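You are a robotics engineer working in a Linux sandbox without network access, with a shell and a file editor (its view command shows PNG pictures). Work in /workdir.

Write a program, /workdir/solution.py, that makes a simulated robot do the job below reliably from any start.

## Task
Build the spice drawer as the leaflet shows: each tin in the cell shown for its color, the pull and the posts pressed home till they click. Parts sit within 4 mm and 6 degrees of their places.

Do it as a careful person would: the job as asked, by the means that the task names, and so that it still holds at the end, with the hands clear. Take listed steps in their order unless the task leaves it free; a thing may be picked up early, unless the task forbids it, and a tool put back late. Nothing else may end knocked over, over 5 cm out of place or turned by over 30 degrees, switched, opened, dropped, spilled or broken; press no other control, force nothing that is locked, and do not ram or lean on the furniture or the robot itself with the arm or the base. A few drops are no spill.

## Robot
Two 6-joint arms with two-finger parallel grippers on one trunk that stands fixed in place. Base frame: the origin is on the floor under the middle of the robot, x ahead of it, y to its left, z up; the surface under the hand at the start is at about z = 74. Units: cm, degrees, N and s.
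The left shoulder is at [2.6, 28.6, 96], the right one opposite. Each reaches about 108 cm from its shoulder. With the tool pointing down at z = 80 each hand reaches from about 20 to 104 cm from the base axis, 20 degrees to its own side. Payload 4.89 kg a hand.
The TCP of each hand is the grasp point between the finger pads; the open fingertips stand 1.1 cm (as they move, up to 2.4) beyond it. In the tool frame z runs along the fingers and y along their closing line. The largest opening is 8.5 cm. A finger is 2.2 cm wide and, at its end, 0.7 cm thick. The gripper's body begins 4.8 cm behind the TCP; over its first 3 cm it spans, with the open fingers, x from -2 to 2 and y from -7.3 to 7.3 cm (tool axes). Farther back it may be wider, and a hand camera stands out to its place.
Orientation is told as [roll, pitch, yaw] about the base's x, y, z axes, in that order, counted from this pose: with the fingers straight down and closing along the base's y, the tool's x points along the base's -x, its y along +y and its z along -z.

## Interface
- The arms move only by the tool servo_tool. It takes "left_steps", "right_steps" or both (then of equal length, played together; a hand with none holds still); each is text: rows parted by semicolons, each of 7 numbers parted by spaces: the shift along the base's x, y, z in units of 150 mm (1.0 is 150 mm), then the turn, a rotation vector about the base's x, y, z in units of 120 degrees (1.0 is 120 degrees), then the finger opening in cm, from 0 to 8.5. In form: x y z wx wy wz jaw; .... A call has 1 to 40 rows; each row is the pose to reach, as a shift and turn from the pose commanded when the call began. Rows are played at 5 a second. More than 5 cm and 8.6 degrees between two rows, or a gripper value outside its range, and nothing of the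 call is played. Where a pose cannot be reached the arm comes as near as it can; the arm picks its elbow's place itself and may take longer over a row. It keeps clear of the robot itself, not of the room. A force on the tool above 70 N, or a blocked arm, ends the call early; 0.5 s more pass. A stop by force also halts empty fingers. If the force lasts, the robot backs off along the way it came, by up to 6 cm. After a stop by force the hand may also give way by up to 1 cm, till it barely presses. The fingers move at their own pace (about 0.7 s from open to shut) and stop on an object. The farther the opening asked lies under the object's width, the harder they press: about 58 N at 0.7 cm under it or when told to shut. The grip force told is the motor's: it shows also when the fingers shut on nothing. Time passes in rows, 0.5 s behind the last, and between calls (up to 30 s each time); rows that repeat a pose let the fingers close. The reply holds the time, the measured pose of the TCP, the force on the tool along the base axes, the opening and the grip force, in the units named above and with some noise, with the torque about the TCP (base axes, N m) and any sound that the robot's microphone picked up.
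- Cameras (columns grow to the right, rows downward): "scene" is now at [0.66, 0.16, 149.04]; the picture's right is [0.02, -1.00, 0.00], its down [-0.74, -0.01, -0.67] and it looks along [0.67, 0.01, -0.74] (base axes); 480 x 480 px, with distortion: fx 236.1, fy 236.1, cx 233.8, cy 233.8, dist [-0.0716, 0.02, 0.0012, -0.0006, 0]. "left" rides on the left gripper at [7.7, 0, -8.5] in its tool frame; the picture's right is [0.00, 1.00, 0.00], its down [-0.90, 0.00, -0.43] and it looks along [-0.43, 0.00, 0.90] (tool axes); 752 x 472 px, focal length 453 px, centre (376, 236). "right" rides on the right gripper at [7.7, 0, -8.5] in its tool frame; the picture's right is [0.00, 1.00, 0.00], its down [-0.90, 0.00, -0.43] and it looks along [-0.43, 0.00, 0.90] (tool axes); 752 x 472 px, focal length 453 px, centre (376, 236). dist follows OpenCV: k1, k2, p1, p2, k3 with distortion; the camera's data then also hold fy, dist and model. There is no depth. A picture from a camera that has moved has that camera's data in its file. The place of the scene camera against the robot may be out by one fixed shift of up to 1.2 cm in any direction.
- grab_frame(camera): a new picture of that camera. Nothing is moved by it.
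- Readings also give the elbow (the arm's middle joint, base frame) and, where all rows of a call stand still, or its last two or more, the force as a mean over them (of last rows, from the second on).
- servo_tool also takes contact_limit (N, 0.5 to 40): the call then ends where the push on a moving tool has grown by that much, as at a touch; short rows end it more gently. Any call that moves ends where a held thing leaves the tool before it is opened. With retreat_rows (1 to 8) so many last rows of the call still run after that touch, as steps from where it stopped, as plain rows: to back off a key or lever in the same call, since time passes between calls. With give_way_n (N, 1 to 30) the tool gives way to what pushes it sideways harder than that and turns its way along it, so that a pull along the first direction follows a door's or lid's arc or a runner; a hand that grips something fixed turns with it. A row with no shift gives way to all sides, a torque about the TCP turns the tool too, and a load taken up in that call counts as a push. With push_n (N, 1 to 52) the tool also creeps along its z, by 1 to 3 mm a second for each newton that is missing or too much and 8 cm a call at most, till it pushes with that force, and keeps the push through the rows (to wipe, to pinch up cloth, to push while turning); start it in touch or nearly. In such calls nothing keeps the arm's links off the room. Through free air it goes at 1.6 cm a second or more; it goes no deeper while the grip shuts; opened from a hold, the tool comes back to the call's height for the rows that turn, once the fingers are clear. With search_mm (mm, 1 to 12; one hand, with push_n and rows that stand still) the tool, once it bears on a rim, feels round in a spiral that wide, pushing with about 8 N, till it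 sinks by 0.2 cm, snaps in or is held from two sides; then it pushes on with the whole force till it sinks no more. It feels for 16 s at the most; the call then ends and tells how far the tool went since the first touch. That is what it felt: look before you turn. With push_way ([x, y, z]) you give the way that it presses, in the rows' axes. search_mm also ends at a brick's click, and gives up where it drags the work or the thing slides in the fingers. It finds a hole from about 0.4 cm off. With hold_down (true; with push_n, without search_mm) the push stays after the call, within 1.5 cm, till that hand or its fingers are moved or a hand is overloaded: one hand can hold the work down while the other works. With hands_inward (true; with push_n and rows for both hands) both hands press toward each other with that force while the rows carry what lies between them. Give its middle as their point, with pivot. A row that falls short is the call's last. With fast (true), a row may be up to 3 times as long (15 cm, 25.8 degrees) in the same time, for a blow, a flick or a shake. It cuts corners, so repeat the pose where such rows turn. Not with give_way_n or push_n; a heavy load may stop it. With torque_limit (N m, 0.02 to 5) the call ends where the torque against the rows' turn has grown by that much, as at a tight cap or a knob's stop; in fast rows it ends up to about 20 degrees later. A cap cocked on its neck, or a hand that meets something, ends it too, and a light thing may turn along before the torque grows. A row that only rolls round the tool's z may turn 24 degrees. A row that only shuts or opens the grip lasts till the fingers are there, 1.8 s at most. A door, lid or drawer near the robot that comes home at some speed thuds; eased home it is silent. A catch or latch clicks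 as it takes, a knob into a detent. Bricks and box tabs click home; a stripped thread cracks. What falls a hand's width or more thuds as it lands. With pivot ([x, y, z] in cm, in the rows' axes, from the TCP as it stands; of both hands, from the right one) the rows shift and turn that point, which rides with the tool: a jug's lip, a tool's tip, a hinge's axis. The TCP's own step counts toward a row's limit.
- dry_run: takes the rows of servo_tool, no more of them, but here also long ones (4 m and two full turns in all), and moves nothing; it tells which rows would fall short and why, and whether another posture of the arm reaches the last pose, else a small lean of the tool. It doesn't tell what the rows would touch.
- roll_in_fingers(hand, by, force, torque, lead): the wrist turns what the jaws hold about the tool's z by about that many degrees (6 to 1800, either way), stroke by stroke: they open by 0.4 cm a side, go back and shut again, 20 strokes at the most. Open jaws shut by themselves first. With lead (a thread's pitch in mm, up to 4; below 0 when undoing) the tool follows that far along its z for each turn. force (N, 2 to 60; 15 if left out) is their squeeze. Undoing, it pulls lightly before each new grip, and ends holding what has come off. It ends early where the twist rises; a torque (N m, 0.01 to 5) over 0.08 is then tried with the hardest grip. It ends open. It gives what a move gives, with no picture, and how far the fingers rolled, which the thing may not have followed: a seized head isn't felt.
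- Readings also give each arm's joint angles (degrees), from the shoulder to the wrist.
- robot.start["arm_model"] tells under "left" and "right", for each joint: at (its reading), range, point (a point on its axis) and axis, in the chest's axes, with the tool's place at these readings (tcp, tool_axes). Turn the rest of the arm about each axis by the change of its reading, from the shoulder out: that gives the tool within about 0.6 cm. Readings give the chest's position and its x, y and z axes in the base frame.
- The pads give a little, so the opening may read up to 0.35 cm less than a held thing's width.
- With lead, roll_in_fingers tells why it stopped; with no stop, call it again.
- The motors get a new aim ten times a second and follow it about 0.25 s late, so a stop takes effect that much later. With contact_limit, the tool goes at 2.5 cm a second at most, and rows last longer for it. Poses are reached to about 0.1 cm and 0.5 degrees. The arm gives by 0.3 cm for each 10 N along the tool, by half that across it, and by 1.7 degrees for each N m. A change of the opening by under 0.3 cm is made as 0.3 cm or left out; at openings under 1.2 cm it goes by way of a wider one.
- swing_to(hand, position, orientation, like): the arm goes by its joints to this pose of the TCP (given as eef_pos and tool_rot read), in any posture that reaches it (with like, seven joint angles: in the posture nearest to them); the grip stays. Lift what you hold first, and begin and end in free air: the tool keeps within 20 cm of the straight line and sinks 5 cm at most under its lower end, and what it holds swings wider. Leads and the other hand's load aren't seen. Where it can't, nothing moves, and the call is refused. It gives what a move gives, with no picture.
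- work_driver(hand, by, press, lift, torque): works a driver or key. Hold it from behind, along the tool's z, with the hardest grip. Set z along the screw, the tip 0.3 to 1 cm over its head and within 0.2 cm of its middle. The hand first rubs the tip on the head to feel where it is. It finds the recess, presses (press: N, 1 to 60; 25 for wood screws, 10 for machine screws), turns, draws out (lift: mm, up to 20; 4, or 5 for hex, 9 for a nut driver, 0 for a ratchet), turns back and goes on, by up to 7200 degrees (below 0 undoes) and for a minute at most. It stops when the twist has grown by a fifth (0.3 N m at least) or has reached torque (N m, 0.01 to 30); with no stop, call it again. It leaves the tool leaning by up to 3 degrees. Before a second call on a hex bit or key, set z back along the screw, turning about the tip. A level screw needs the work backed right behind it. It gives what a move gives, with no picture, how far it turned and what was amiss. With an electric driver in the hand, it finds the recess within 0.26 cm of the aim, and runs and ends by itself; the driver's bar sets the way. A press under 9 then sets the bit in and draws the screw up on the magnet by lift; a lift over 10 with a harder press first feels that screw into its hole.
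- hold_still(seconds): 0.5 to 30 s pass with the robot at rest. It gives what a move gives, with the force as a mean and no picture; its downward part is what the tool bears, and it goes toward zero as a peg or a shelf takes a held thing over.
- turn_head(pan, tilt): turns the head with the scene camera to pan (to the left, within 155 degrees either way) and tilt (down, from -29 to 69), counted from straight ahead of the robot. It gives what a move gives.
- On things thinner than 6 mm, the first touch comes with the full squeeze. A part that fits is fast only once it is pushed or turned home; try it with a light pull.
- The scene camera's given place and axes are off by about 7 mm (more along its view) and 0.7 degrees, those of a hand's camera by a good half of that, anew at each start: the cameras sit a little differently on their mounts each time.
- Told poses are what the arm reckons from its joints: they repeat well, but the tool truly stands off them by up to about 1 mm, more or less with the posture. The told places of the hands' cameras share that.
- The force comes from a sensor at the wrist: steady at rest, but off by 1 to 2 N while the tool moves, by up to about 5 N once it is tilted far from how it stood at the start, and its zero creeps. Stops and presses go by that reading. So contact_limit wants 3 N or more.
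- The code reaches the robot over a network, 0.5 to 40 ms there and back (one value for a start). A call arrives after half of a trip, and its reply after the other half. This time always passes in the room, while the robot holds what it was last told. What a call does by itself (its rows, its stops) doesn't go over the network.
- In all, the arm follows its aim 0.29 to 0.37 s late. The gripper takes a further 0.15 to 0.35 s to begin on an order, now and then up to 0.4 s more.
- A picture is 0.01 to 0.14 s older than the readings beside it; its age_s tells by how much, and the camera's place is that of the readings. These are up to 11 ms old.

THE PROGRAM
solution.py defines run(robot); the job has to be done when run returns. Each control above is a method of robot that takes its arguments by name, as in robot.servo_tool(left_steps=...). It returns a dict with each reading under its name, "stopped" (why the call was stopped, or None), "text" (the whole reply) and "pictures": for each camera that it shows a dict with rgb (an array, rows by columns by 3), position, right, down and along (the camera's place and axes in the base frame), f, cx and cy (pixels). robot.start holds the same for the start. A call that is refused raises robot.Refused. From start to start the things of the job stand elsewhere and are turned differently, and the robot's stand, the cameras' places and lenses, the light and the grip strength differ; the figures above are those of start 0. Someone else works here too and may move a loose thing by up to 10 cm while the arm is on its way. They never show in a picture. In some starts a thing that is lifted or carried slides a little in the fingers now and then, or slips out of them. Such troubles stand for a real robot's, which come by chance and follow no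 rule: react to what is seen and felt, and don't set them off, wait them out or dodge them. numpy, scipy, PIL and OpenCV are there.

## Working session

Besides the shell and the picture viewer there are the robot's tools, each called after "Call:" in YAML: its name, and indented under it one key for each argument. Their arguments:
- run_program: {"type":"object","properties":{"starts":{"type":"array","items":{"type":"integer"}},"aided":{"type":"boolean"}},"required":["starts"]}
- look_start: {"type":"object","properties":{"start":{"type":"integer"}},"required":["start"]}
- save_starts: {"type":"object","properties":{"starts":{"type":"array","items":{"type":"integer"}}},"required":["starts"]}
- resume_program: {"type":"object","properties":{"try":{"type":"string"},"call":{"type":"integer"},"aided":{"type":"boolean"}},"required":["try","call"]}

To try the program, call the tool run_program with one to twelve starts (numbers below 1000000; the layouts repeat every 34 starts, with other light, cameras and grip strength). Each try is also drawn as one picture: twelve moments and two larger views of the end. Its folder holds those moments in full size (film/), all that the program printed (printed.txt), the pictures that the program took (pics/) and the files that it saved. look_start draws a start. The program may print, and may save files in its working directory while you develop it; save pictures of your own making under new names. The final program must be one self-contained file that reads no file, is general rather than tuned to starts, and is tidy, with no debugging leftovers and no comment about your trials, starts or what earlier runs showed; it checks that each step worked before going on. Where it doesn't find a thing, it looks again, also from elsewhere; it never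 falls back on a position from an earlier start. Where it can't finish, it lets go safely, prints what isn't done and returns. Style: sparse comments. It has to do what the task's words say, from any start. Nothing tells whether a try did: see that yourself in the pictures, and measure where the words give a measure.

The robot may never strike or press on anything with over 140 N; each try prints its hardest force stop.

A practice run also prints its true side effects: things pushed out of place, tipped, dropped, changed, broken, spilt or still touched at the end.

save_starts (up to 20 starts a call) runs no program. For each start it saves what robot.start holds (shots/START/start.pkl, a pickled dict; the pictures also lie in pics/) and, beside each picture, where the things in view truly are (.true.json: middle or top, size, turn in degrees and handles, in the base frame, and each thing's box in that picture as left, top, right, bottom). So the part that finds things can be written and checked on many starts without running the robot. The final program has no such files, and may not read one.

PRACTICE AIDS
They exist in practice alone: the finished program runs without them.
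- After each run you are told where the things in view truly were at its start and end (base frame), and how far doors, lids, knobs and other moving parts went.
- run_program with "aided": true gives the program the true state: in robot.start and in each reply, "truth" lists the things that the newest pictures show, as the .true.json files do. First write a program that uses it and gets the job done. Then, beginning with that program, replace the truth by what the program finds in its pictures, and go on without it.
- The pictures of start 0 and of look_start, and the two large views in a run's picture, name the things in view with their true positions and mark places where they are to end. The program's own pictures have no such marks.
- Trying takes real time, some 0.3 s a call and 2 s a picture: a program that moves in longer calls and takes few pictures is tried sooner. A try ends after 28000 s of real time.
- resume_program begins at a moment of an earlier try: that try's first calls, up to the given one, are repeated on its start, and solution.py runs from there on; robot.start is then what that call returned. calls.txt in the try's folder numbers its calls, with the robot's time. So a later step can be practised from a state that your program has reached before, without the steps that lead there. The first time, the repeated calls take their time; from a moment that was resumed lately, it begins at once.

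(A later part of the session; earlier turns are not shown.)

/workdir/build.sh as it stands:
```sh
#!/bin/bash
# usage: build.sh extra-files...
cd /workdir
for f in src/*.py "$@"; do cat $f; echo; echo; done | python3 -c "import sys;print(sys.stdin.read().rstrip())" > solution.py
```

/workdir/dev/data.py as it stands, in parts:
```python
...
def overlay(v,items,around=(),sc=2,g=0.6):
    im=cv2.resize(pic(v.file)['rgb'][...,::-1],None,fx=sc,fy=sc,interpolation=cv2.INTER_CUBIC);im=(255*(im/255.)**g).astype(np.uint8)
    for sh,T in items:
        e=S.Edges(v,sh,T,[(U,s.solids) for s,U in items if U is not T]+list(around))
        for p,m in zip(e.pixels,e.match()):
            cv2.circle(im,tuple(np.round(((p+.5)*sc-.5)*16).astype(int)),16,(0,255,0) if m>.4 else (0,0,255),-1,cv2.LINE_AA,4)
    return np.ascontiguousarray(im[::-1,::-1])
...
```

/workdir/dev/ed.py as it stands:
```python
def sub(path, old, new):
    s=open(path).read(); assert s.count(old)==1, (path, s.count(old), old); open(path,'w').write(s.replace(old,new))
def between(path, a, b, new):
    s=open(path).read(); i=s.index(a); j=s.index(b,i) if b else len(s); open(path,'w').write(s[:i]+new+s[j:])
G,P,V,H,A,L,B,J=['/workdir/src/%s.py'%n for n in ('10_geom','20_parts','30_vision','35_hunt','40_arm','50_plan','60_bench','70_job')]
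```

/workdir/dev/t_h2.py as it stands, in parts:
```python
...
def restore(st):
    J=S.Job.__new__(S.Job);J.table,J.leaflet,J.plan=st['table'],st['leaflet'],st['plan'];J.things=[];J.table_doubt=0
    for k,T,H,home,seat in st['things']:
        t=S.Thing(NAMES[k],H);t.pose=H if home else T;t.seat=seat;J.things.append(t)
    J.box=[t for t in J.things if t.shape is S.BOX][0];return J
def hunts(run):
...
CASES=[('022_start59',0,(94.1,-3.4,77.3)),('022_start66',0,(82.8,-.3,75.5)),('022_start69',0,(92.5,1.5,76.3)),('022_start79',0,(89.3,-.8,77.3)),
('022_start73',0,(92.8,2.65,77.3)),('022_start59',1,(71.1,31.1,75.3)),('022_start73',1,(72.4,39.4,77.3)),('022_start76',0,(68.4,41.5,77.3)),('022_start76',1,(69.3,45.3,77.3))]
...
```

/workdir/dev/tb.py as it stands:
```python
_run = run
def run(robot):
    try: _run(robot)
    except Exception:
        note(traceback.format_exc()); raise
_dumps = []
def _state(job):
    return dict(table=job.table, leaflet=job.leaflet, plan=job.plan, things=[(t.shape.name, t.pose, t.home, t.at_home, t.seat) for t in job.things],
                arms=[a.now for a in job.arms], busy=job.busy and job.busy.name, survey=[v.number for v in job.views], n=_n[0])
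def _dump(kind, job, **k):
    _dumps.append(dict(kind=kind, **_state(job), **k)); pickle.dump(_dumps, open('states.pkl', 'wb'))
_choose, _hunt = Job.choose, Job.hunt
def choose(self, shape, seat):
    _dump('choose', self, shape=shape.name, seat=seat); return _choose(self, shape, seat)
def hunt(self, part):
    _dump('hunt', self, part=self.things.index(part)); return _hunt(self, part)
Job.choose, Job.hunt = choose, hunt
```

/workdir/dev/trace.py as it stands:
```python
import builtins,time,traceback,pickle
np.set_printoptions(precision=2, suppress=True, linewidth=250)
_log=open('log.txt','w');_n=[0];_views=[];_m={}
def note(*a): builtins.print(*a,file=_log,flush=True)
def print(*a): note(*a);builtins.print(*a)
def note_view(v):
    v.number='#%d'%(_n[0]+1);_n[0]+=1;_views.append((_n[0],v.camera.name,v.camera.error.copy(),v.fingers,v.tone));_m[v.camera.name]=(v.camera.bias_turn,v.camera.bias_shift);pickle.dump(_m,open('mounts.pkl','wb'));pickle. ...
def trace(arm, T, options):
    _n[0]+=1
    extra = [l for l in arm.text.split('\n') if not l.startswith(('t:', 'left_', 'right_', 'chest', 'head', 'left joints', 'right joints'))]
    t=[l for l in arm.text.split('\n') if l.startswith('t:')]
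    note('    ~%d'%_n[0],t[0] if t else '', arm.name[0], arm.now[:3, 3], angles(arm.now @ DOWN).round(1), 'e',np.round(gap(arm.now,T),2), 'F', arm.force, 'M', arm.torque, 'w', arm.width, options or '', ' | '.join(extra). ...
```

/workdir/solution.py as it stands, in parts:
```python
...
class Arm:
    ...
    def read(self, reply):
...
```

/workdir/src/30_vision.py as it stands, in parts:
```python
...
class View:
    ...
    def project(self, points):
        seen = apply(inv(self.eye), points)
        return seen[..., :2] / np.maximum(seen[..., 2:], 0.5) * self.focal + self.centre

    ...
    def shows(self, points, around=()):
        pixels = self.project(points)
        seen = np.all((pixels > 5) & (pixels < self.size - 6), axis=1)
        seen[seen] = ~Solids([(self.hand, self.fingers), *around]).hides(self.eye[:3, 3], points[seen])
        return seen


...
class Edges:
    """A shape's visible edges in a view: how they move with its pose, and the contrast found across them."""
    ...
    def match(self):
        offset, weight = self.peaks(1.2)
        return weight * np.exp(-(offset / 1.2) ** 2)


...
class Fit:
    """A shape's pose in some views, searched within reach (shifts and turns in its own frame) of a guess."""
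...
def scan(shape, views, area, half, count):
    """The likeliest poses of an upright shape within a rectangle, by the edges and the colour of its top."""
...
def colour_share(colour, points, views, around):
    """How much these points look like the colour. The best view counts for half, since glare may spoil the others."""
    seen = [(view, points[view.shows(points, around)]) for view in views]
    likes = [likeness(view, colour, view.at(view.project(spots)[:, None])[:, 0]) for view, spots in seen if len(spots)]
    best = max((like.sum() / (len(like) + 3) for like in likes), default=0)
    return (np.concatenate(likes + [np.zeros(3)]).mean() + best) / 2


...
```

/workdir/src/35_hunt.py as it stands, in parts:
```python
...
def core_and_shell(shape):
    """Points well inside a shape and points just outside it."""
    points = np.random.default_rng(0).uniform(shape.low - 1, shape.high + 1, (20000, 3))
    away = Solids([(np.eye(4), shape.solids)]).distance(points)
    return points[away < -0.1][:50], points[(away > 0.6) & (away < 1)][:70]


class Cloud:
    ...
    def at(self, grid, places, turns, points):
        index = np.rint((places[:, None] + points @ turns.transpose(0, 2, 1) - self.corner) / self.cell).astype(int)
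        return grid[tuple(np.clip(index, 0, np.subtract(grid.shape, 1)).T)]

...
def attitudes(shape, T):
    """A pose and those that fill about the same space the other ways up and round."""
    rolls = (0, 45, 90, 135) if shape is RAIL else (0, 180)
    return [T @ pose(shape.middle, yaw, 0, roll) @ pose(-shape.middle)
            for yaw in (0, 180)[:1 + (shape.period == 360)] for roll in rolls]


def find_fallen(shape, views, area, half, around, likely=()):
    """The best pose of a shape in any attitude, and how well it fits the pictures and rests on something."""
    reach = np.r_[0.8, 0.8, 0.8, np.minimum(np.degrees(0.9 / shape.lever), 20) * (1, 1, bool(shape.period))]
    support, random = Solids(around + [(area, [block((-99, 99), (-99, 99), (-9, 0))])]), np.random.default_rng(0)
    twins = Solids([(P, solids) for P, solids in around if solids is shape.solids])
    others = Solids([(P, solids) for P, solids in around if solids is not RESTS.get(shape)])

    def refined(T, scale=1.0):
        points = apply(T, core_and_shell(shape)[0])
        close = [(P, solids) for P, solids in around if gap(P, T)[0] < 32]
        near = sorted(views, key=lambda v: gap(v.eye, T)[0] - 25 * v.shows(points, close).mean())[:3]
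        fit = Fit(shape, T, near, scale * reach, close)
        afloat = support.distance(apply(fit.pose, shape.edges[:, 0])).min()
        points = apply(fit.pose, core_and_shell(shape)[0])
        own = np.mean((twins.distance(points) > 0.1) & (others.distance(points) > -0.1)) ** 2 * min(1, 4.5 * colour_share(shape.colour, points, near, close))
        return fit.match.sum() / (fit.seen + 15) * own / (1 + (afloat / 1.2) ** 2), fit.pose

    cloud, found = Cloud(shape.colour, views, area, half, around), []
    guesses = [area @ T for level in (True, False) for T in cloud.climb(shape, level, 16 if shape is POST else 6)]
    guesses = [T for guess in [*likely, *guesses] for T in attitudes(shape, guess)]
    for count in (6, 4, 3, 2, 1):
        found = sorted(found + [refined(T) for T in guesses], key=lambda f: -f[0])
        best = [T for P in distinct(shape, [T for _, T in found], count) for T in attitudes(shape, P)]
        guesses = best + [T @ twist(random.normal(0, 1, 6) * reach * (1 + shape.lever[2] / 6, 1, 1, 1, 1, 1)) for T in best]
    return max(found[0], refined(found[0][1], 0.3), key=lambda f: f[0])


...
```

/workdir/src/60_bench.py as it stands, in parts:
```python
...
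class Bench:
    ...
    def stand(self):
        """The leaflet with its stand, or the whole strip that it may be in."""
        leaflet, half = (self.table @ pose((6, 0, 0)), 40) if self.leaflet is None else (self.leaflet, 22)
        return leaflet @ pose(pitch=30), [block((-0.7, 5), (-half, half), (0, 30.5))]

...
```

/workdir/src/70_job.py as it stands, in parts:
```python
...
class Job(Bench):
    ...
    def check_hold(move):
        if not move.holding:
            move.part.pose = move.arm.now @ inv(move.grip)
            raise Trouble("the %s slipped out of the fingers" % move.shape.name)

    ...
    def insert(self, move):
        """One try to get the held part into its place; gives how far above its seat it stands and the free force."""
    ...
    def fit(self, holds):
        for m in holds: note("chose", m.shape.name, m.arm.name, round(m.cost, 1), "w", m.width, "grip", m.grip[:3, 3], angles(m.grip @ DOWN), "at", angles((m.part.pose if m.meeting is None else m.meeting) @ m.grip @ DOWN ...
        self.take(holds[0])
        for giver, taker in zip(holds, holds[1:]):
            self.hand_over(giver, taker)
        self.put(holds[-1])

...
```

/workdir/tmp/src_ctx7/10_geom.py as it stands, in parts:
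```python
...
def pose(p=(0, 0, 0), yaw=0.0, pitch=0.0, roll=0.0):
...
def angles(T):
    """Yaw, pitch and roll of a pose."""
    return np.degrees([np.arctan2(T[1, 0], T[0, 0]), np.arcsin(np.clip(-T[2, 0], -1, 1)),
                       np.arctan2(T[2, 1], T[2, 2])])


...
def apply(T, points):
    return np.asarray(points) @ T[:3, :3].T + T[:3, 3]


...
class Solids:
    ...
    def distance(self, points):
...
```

```bash
cd /workdir/dev; cat > t_h3.py <<'E'
from t_h2 import *
i=int(sys.argv[1]);run,k,true=CASES[i];st,sv,groups=hunts(run)[k];J=restore(st);part=J.things[st['part']];sh=part.shape
around=J.around(part)+[J.stand()];views=sum(groups[:2],[])
best=[]
yaw0=S.angles(part.home)[0]
for dy in (0,-6,6):
  for roll in range(-90,91,15):
    T=S.pose(true,yaw0+dy,0,roll)@S.pose(-sh.middle)
    f=S.Fit(sh,T,views,(.5,.5,.5,8,2,3),around);best.append((f.match.sum()/(f.seen+15),f.pose,dy,roll))
best.sort(key=lambda b:-b[0])
for b in best[:4]: print('%.2f'%b[0],S.apply(b[1],sh.middle),S.angles(b[1]))
T=best[0][1];ims=[]
for v in views:
    e=S.Edges(v,sh,T,around);P=S.apply(T,S.core_and_shell(sh)[0]);sp=P[v.shows(P,around)]
    print(v.number,len(e.points),'%.2f'%e.match().mean() if len(e.points) else '', 'rgb',v.at(v.project(sp)[:,None])[:,0].mean(0).round(0) if len(sp) else '','like %.2f'%S.colour_share(sh.colour,P,[v],around),'tone',v.tone.round(2))
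    im=overlay(v,[(sh,T)],around,sc=1,g=0.45);ims.append(im)
while len(ims)%2: ims.append(ims[0]*0)
cv2.imwrite('../tmp/v.png',np.vstack([np.hstack(ims[i:i+2]) for i in range(0,len(ims),2)]))
E
python3 t_h3.py 3
```

```text
0.42 [89.286 -0.676 77.271] [103.387   0.062  -0.036]
0.36 [89.147 -0.7   77.262] [103.409   0.048   3.204]
0.23 [88.733 -0.865 77.184] [103.185   0.873  27.258]
0.20 [89.012 -0.768 77.251] [103.258   0.27   -6.511]
#75 120 0.46 rgb [3. 2. 1.] like 0.07 tone [-0.16 -0.23  3.38]
#77 142 0.40 rgb [4. 2. 1.] like 0.10 tone [-0.16 -0.23  3.38]
#79 135 0.49 rgb [7. 5. 4.] like 0.16 tone [-0.16 -0.23  3.38]
#81 123 0.42 rgb [4. 2. 1.] like 0.10 tone [-0.16 -0.23  3.38]
#83 140 0.43 rgb [4. 3. 2.] like 0.11 tone [-0.16 -0.23  3.38]
#85 140 0.36 rgb [5. 3. 2.] like 0.12 tone [-0.16 -0.23  3.38]
```

View /workdir/tmp/v.png

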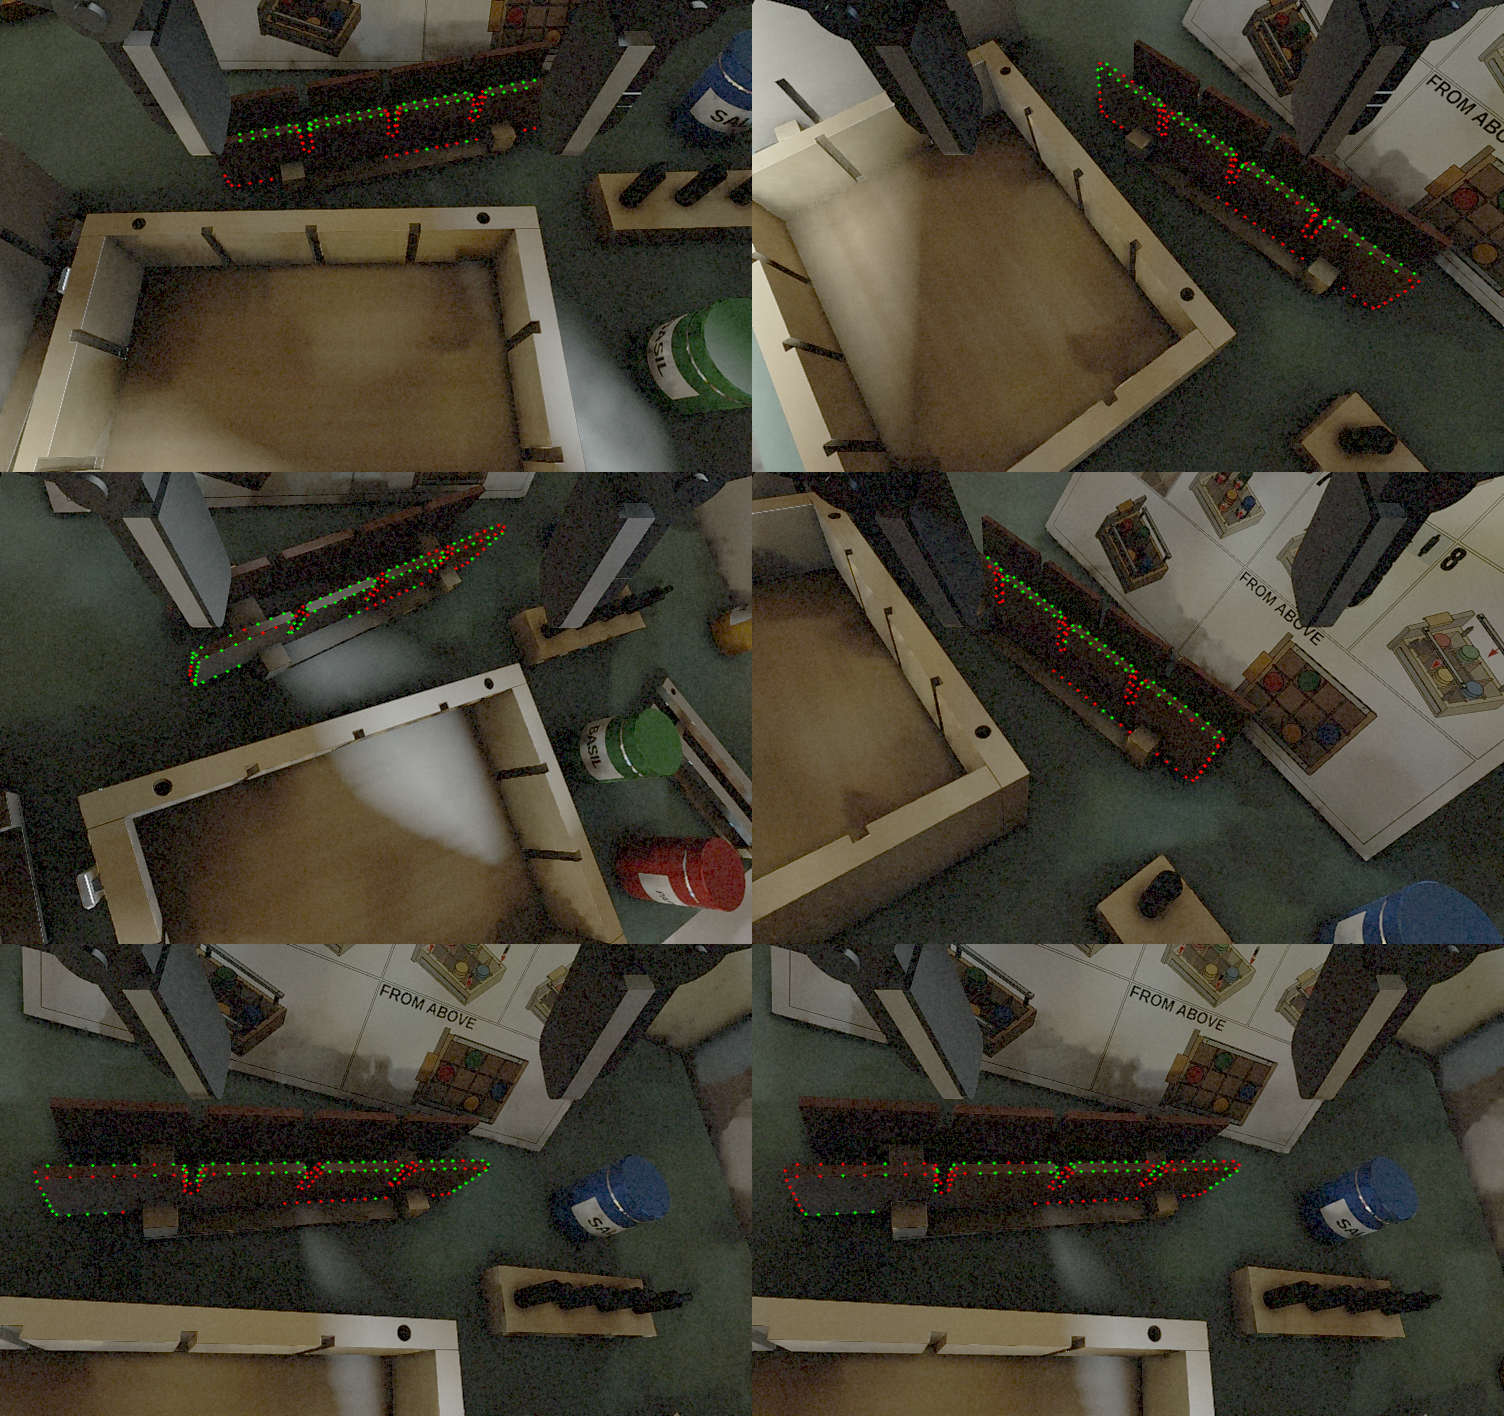

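```bash
cd /workdir/runs; ls | cut -d_ -f1 | uniq -c | tr '\n' ' '; echo; for d in */; do if [ -f $d/log.txt ] && ! grep -q "^DROP" $d/log.txt; then t=$(grep -E "slipped|SLID" $d/log.txt | sed -E 's/TROUBLE the //; s/ slipped out of the fingers//' | tr '\n' ';'); [ -n "$t" ] && echo "$d $t -> $(tail -c 300 $d/printed.txt | tail -1 | cut -c1-80)"; fi; done
```

```text
      1 003       1 004       1 005       1 006       1 007       1 008       1 009      12 010       4 011       4 012       4 013       1 014       1 015       1 016      12 017       6 018       6 019      12 020      12 021       6 022 
017_start21/ short divider; -> The spice drawer is built.
017_start33/ post; -> Stopped: the post is not where it was. Not fitted: post, post, post, post, rail,
020_start38/   SLID; -> Stopped: the pull would not go in. Not fitted: blue tin, yellow tin, green tin, 
020_start43/   SLID; -> The spice drawer is built.
020_start46/   SLID; -> Stopped: the pull would not go in. Not fitted: blue tin, yellow tin, green tin, 
020_start47/ rail; -> The spice drawer is built.
021_start53/ pull; -> The spice drawer is built.
021_start54/ short divider;  SLID;  SLID;rail; -> The spice drawer is built.
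```

```bash
cd /workdir/dev; python3 t_h3.py 1
```

```text
0.28 [83.007 -0.518 75.211] [ 92.41    0.532 -27.923]
0.22 [82.13  -0.584 75.476] [ 91.857   1.405 -41.878]
0.21 [82.906 -0.367 75.403] [ 90.653   1.938 -12.4  ]
0.18 [81.915 -0.209 74.91 ] [92.248  0.631  9.063]
#68 12 0.10 rgb  like 0.00 tone [-0.19 -0.07  3.87]
#70 133 0.54 rgb [8. 7. 7.] like 0.06 tone [-0.19 -0.07  3.87]
#72 142 0.07 rgb [9. 9. 9.] like 0.04 tone [-0.19 -0.07  3.87]
#74 101 0.48 rgb [5. 4. 3.] like 0.07 tone [-0.19 -0.07  3.87]
#76 120 0.30 rgb [5. 4. 3.] like 0.09 tone [-0.19 -0.07  3.87]
#78 146 0.11 rgb [5. 5. 5.] like 0.04 tone [-0.19 -0.07  3.87]
```

View /workdir/tmp/v.png

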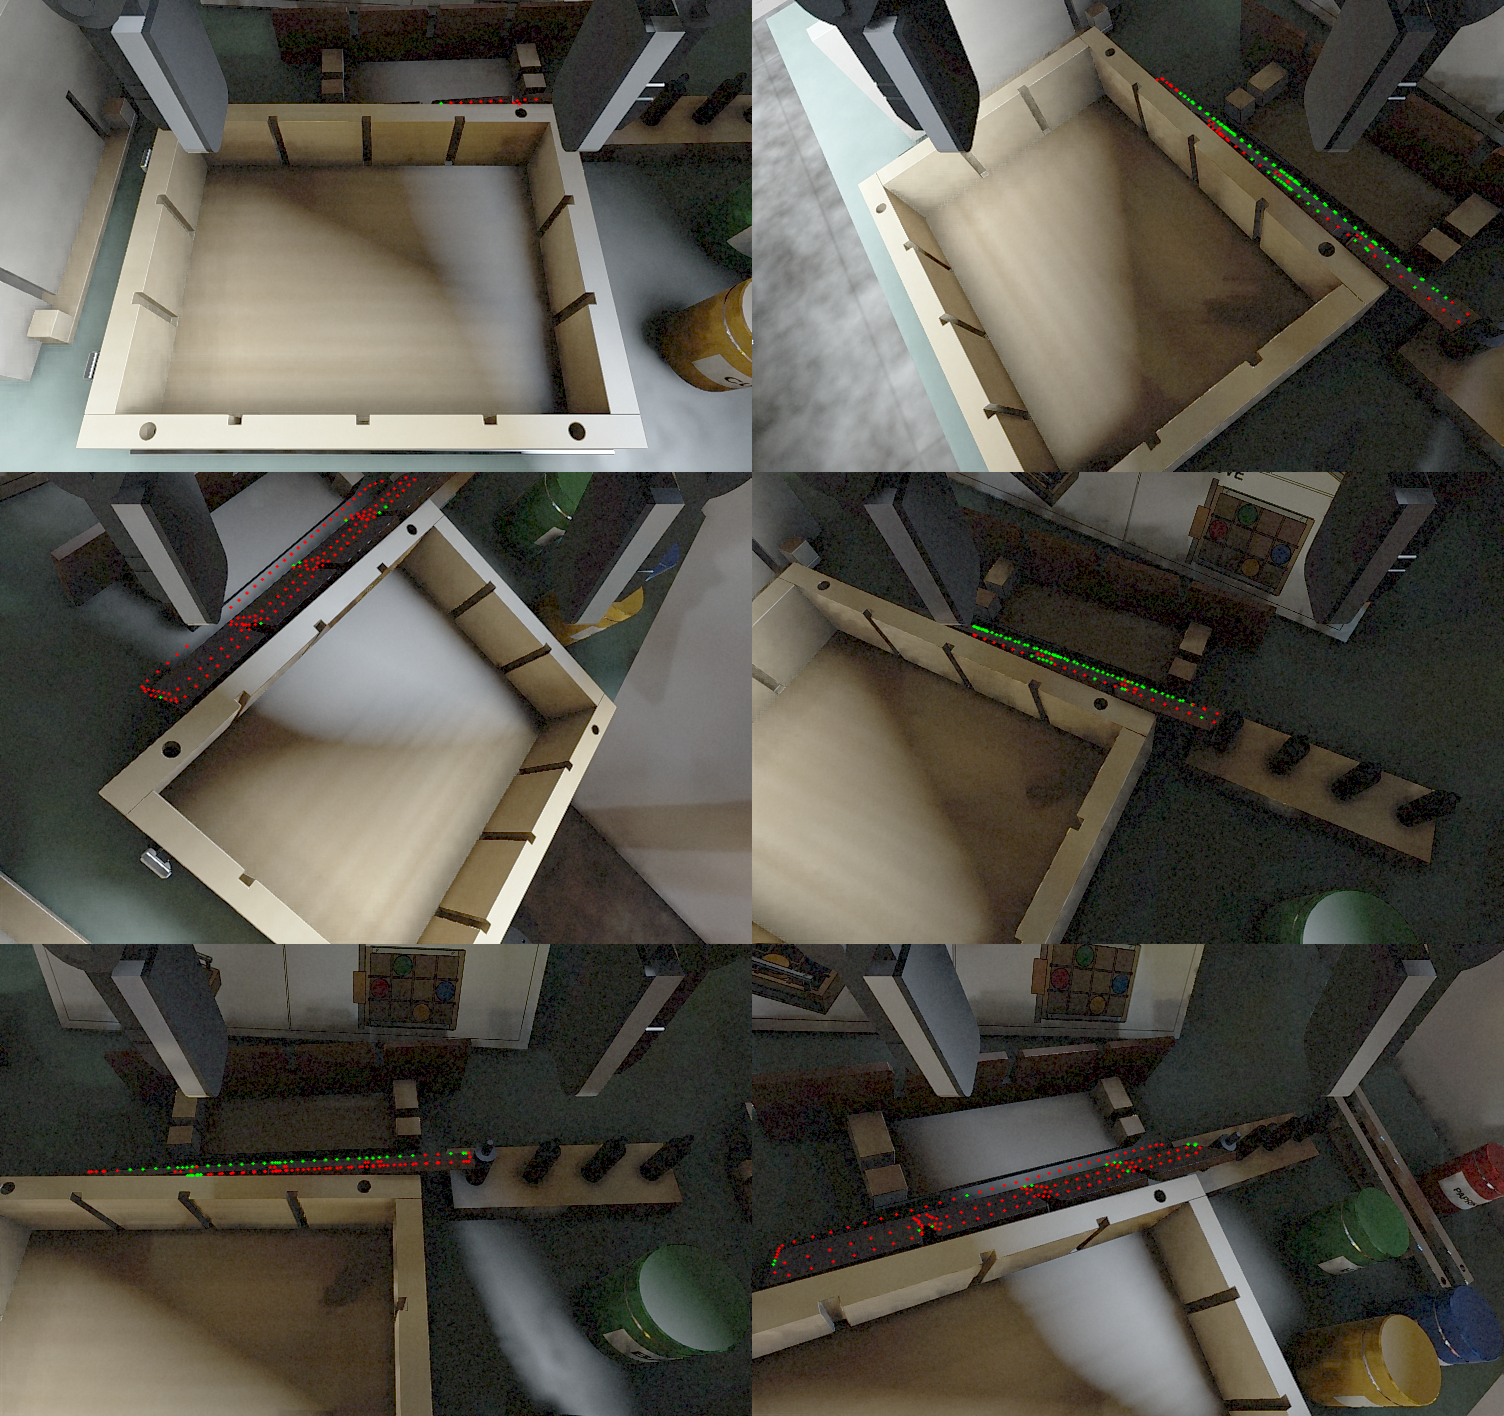

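```bash
cd /workdir/dev; python3 t_h3.py 2
```

```text
0.13 [92.713  1.464 76.666] [ 91.15   -1.119 -67.286]
0.13 [93.216  1.612 75.679] [91.208 -1.377  9.475]
0.12 [93.244  1.835 76.711] [89.811  0.332 -6.699]
0.11 [93.118  1.548 75.74 ] [91.395 -1.627 24.307]
#95 135 0.11 rgb [4. 3. 2.] like 0.08 tone [-0.25 -0.05  4.16]
#97 122 0.06 rgb [2. 2. 1.] like 0.05 tone [-0.25 -0.05  4.16]
#99 111 0.17 rgb [4. 3. 2.] like 0.08 tone [-0.25 -0.05  4.16]
#101 137 0.15 rgb [3. 2. 2.] like 0.06 tone [-0.25 -0.05  4.16]
#103 144 0.17 rgb [3. 2. 2.] like 0.05 tone [-0.25 -0.05  4.16]
#105 142 0.13 rgb [4. 3. 2.] like 0.08 tone [-0.25 -0.05  4.16]
```

View /workdir/tmp/v.png

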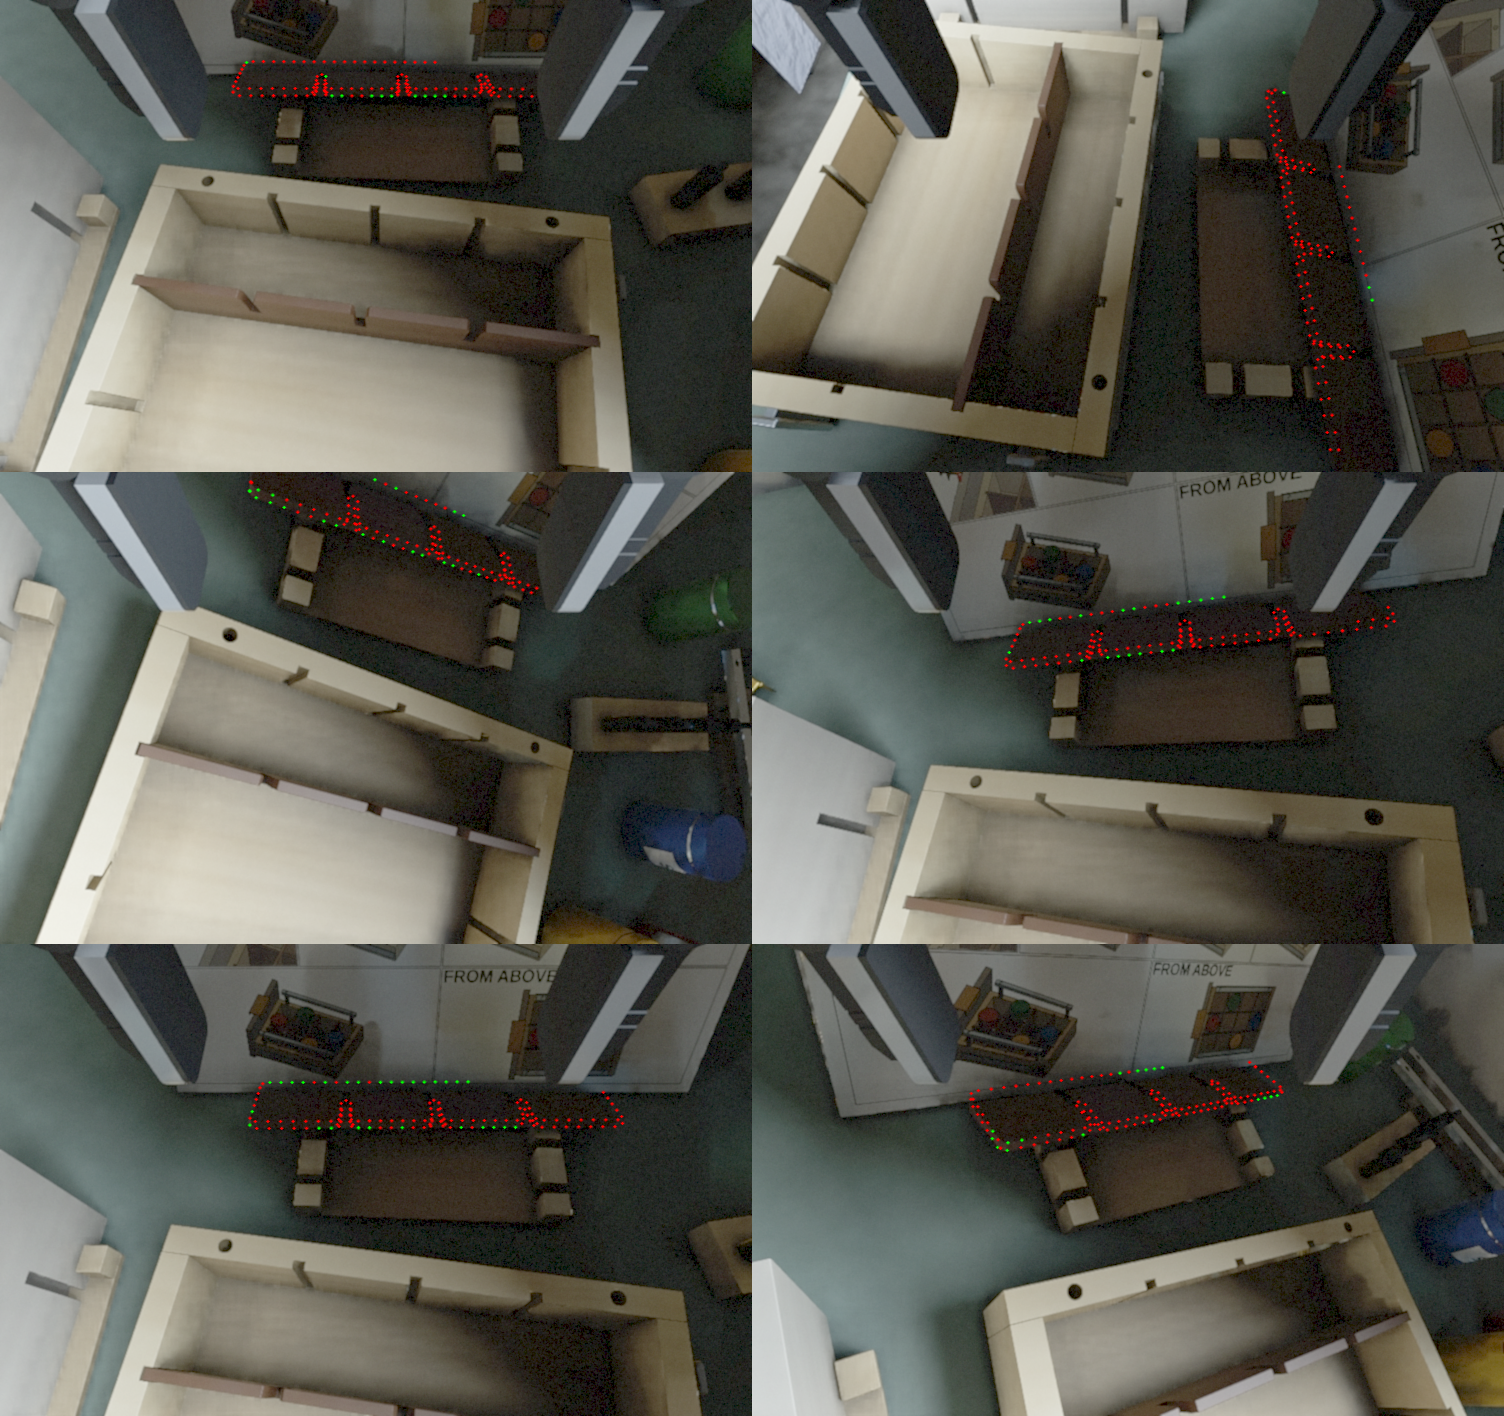

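```bash
cd /workdir/dev; cat > /tmp/e.py <<'E'
import sys;sys.path.insert(0,'/workdir/dev')
from ed import *
between(H,"        own = np.mean((twins","    cloud, found =","""        own = np.mean((twins.distance(points) > 0.1) & (others.distance(points) > -0.1)) ** 2
        coloured = min(1, 5 * colour_share(shape.colour, points, near, close)) ** 0.5
        return fit.match.sum() / (fit.seen + 15) * own * coloured / (1 + (afloat / 1.2) ** 2), fit.pose

""")
sub(H,"""    guesses = [T for guess in [*likely, *guesses] for T in attitudes(shape, guess)]
""","""    guesses += [T for T, _ in scan(shape, views, area, half, 6)]
    guesses = [T for guess in [*likely, *guesses] for T in attitudes(shape, guess)]
""")
E
python3 /tmp/e.py; (python3 t_h2.py 0 3 4  > ../tmp/h1.txt & python3 t_h2.py 5 6 7 8 > ../tmp/h2.txt; wait); cat ../tmp/h1.txt ../tmp/h2.txt
```

```text
0 022_start59 long divider ['#92', '#94', '#96'] q 0.38 [94.1 -3.4 77.2] [-0.   -0.01  1.  ] err 0.1 54s
0 022_start59 long divider ['#98', '#100', '#102'] q 0.55 [94.1 -3.4 77.2] [0. 0. 1.] err 0.1 69s
3 022_start79 long divider ['#75', '#77', '#79'] q 0.32 [89.3 -0.7 77.3] [ 0. -0.  1.] err 0.1 65s
3 022_start79 long divider ['#81', '#83', '#85'] q 0.34 [89.7  3.1 77.1] [ 0.01 -0.41  0.91] err 3.9 51s
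4 022_start73 long divider ['#93', '#95', '#97'] q 0.56 [92.8  2.7 77.3] [0. 0. 1.] err 0.0 65s
5 022_start59 short divider ['#155', '#157', '#159'] q 0.69 [71.1 31.1 75.3] [-0.   -0.92  0.4 ] err 0.0 60s
6 022_start73 short divider ['#150', '#152', '#154'] q 0.51 [72.4 39.4 77.3] [-0.    0.01  1.  ] err 0.0 65s
6 022_start73 short divider ['#156', '#158', '#160'] q 0.58 [72.4 39.4 77.6] [-0.04  0.    1.  ] err 0.3 60s
7 022_start76 short divider ['#125', '#127', '#130'] q 0.53 [68.4 41.5 77.4] [-0.   -0.01  1.  ] err 0.1 58s
8 022_start76 short divider ['#184', '#186', '#188'] q 0.47 [69.3 45.3 77.3] [-0.   -0.13  0.99] err 0.1 56s
8 022_start76 short divider ['#190', '#192', '#194'] q 0.47 [69.3 45.3 77.4] [0.   0.13 0.99] err 0.1 29s
```

```bash
cd /workdir; ./build.sh dev/trace.py dev/tb.py; python3 -c "import ast;ast.parse(open('solution.py').read())"; df -h /workdir | tail -1
```

```text
/dev/vda        252G  5.1G   77G   7% /
```

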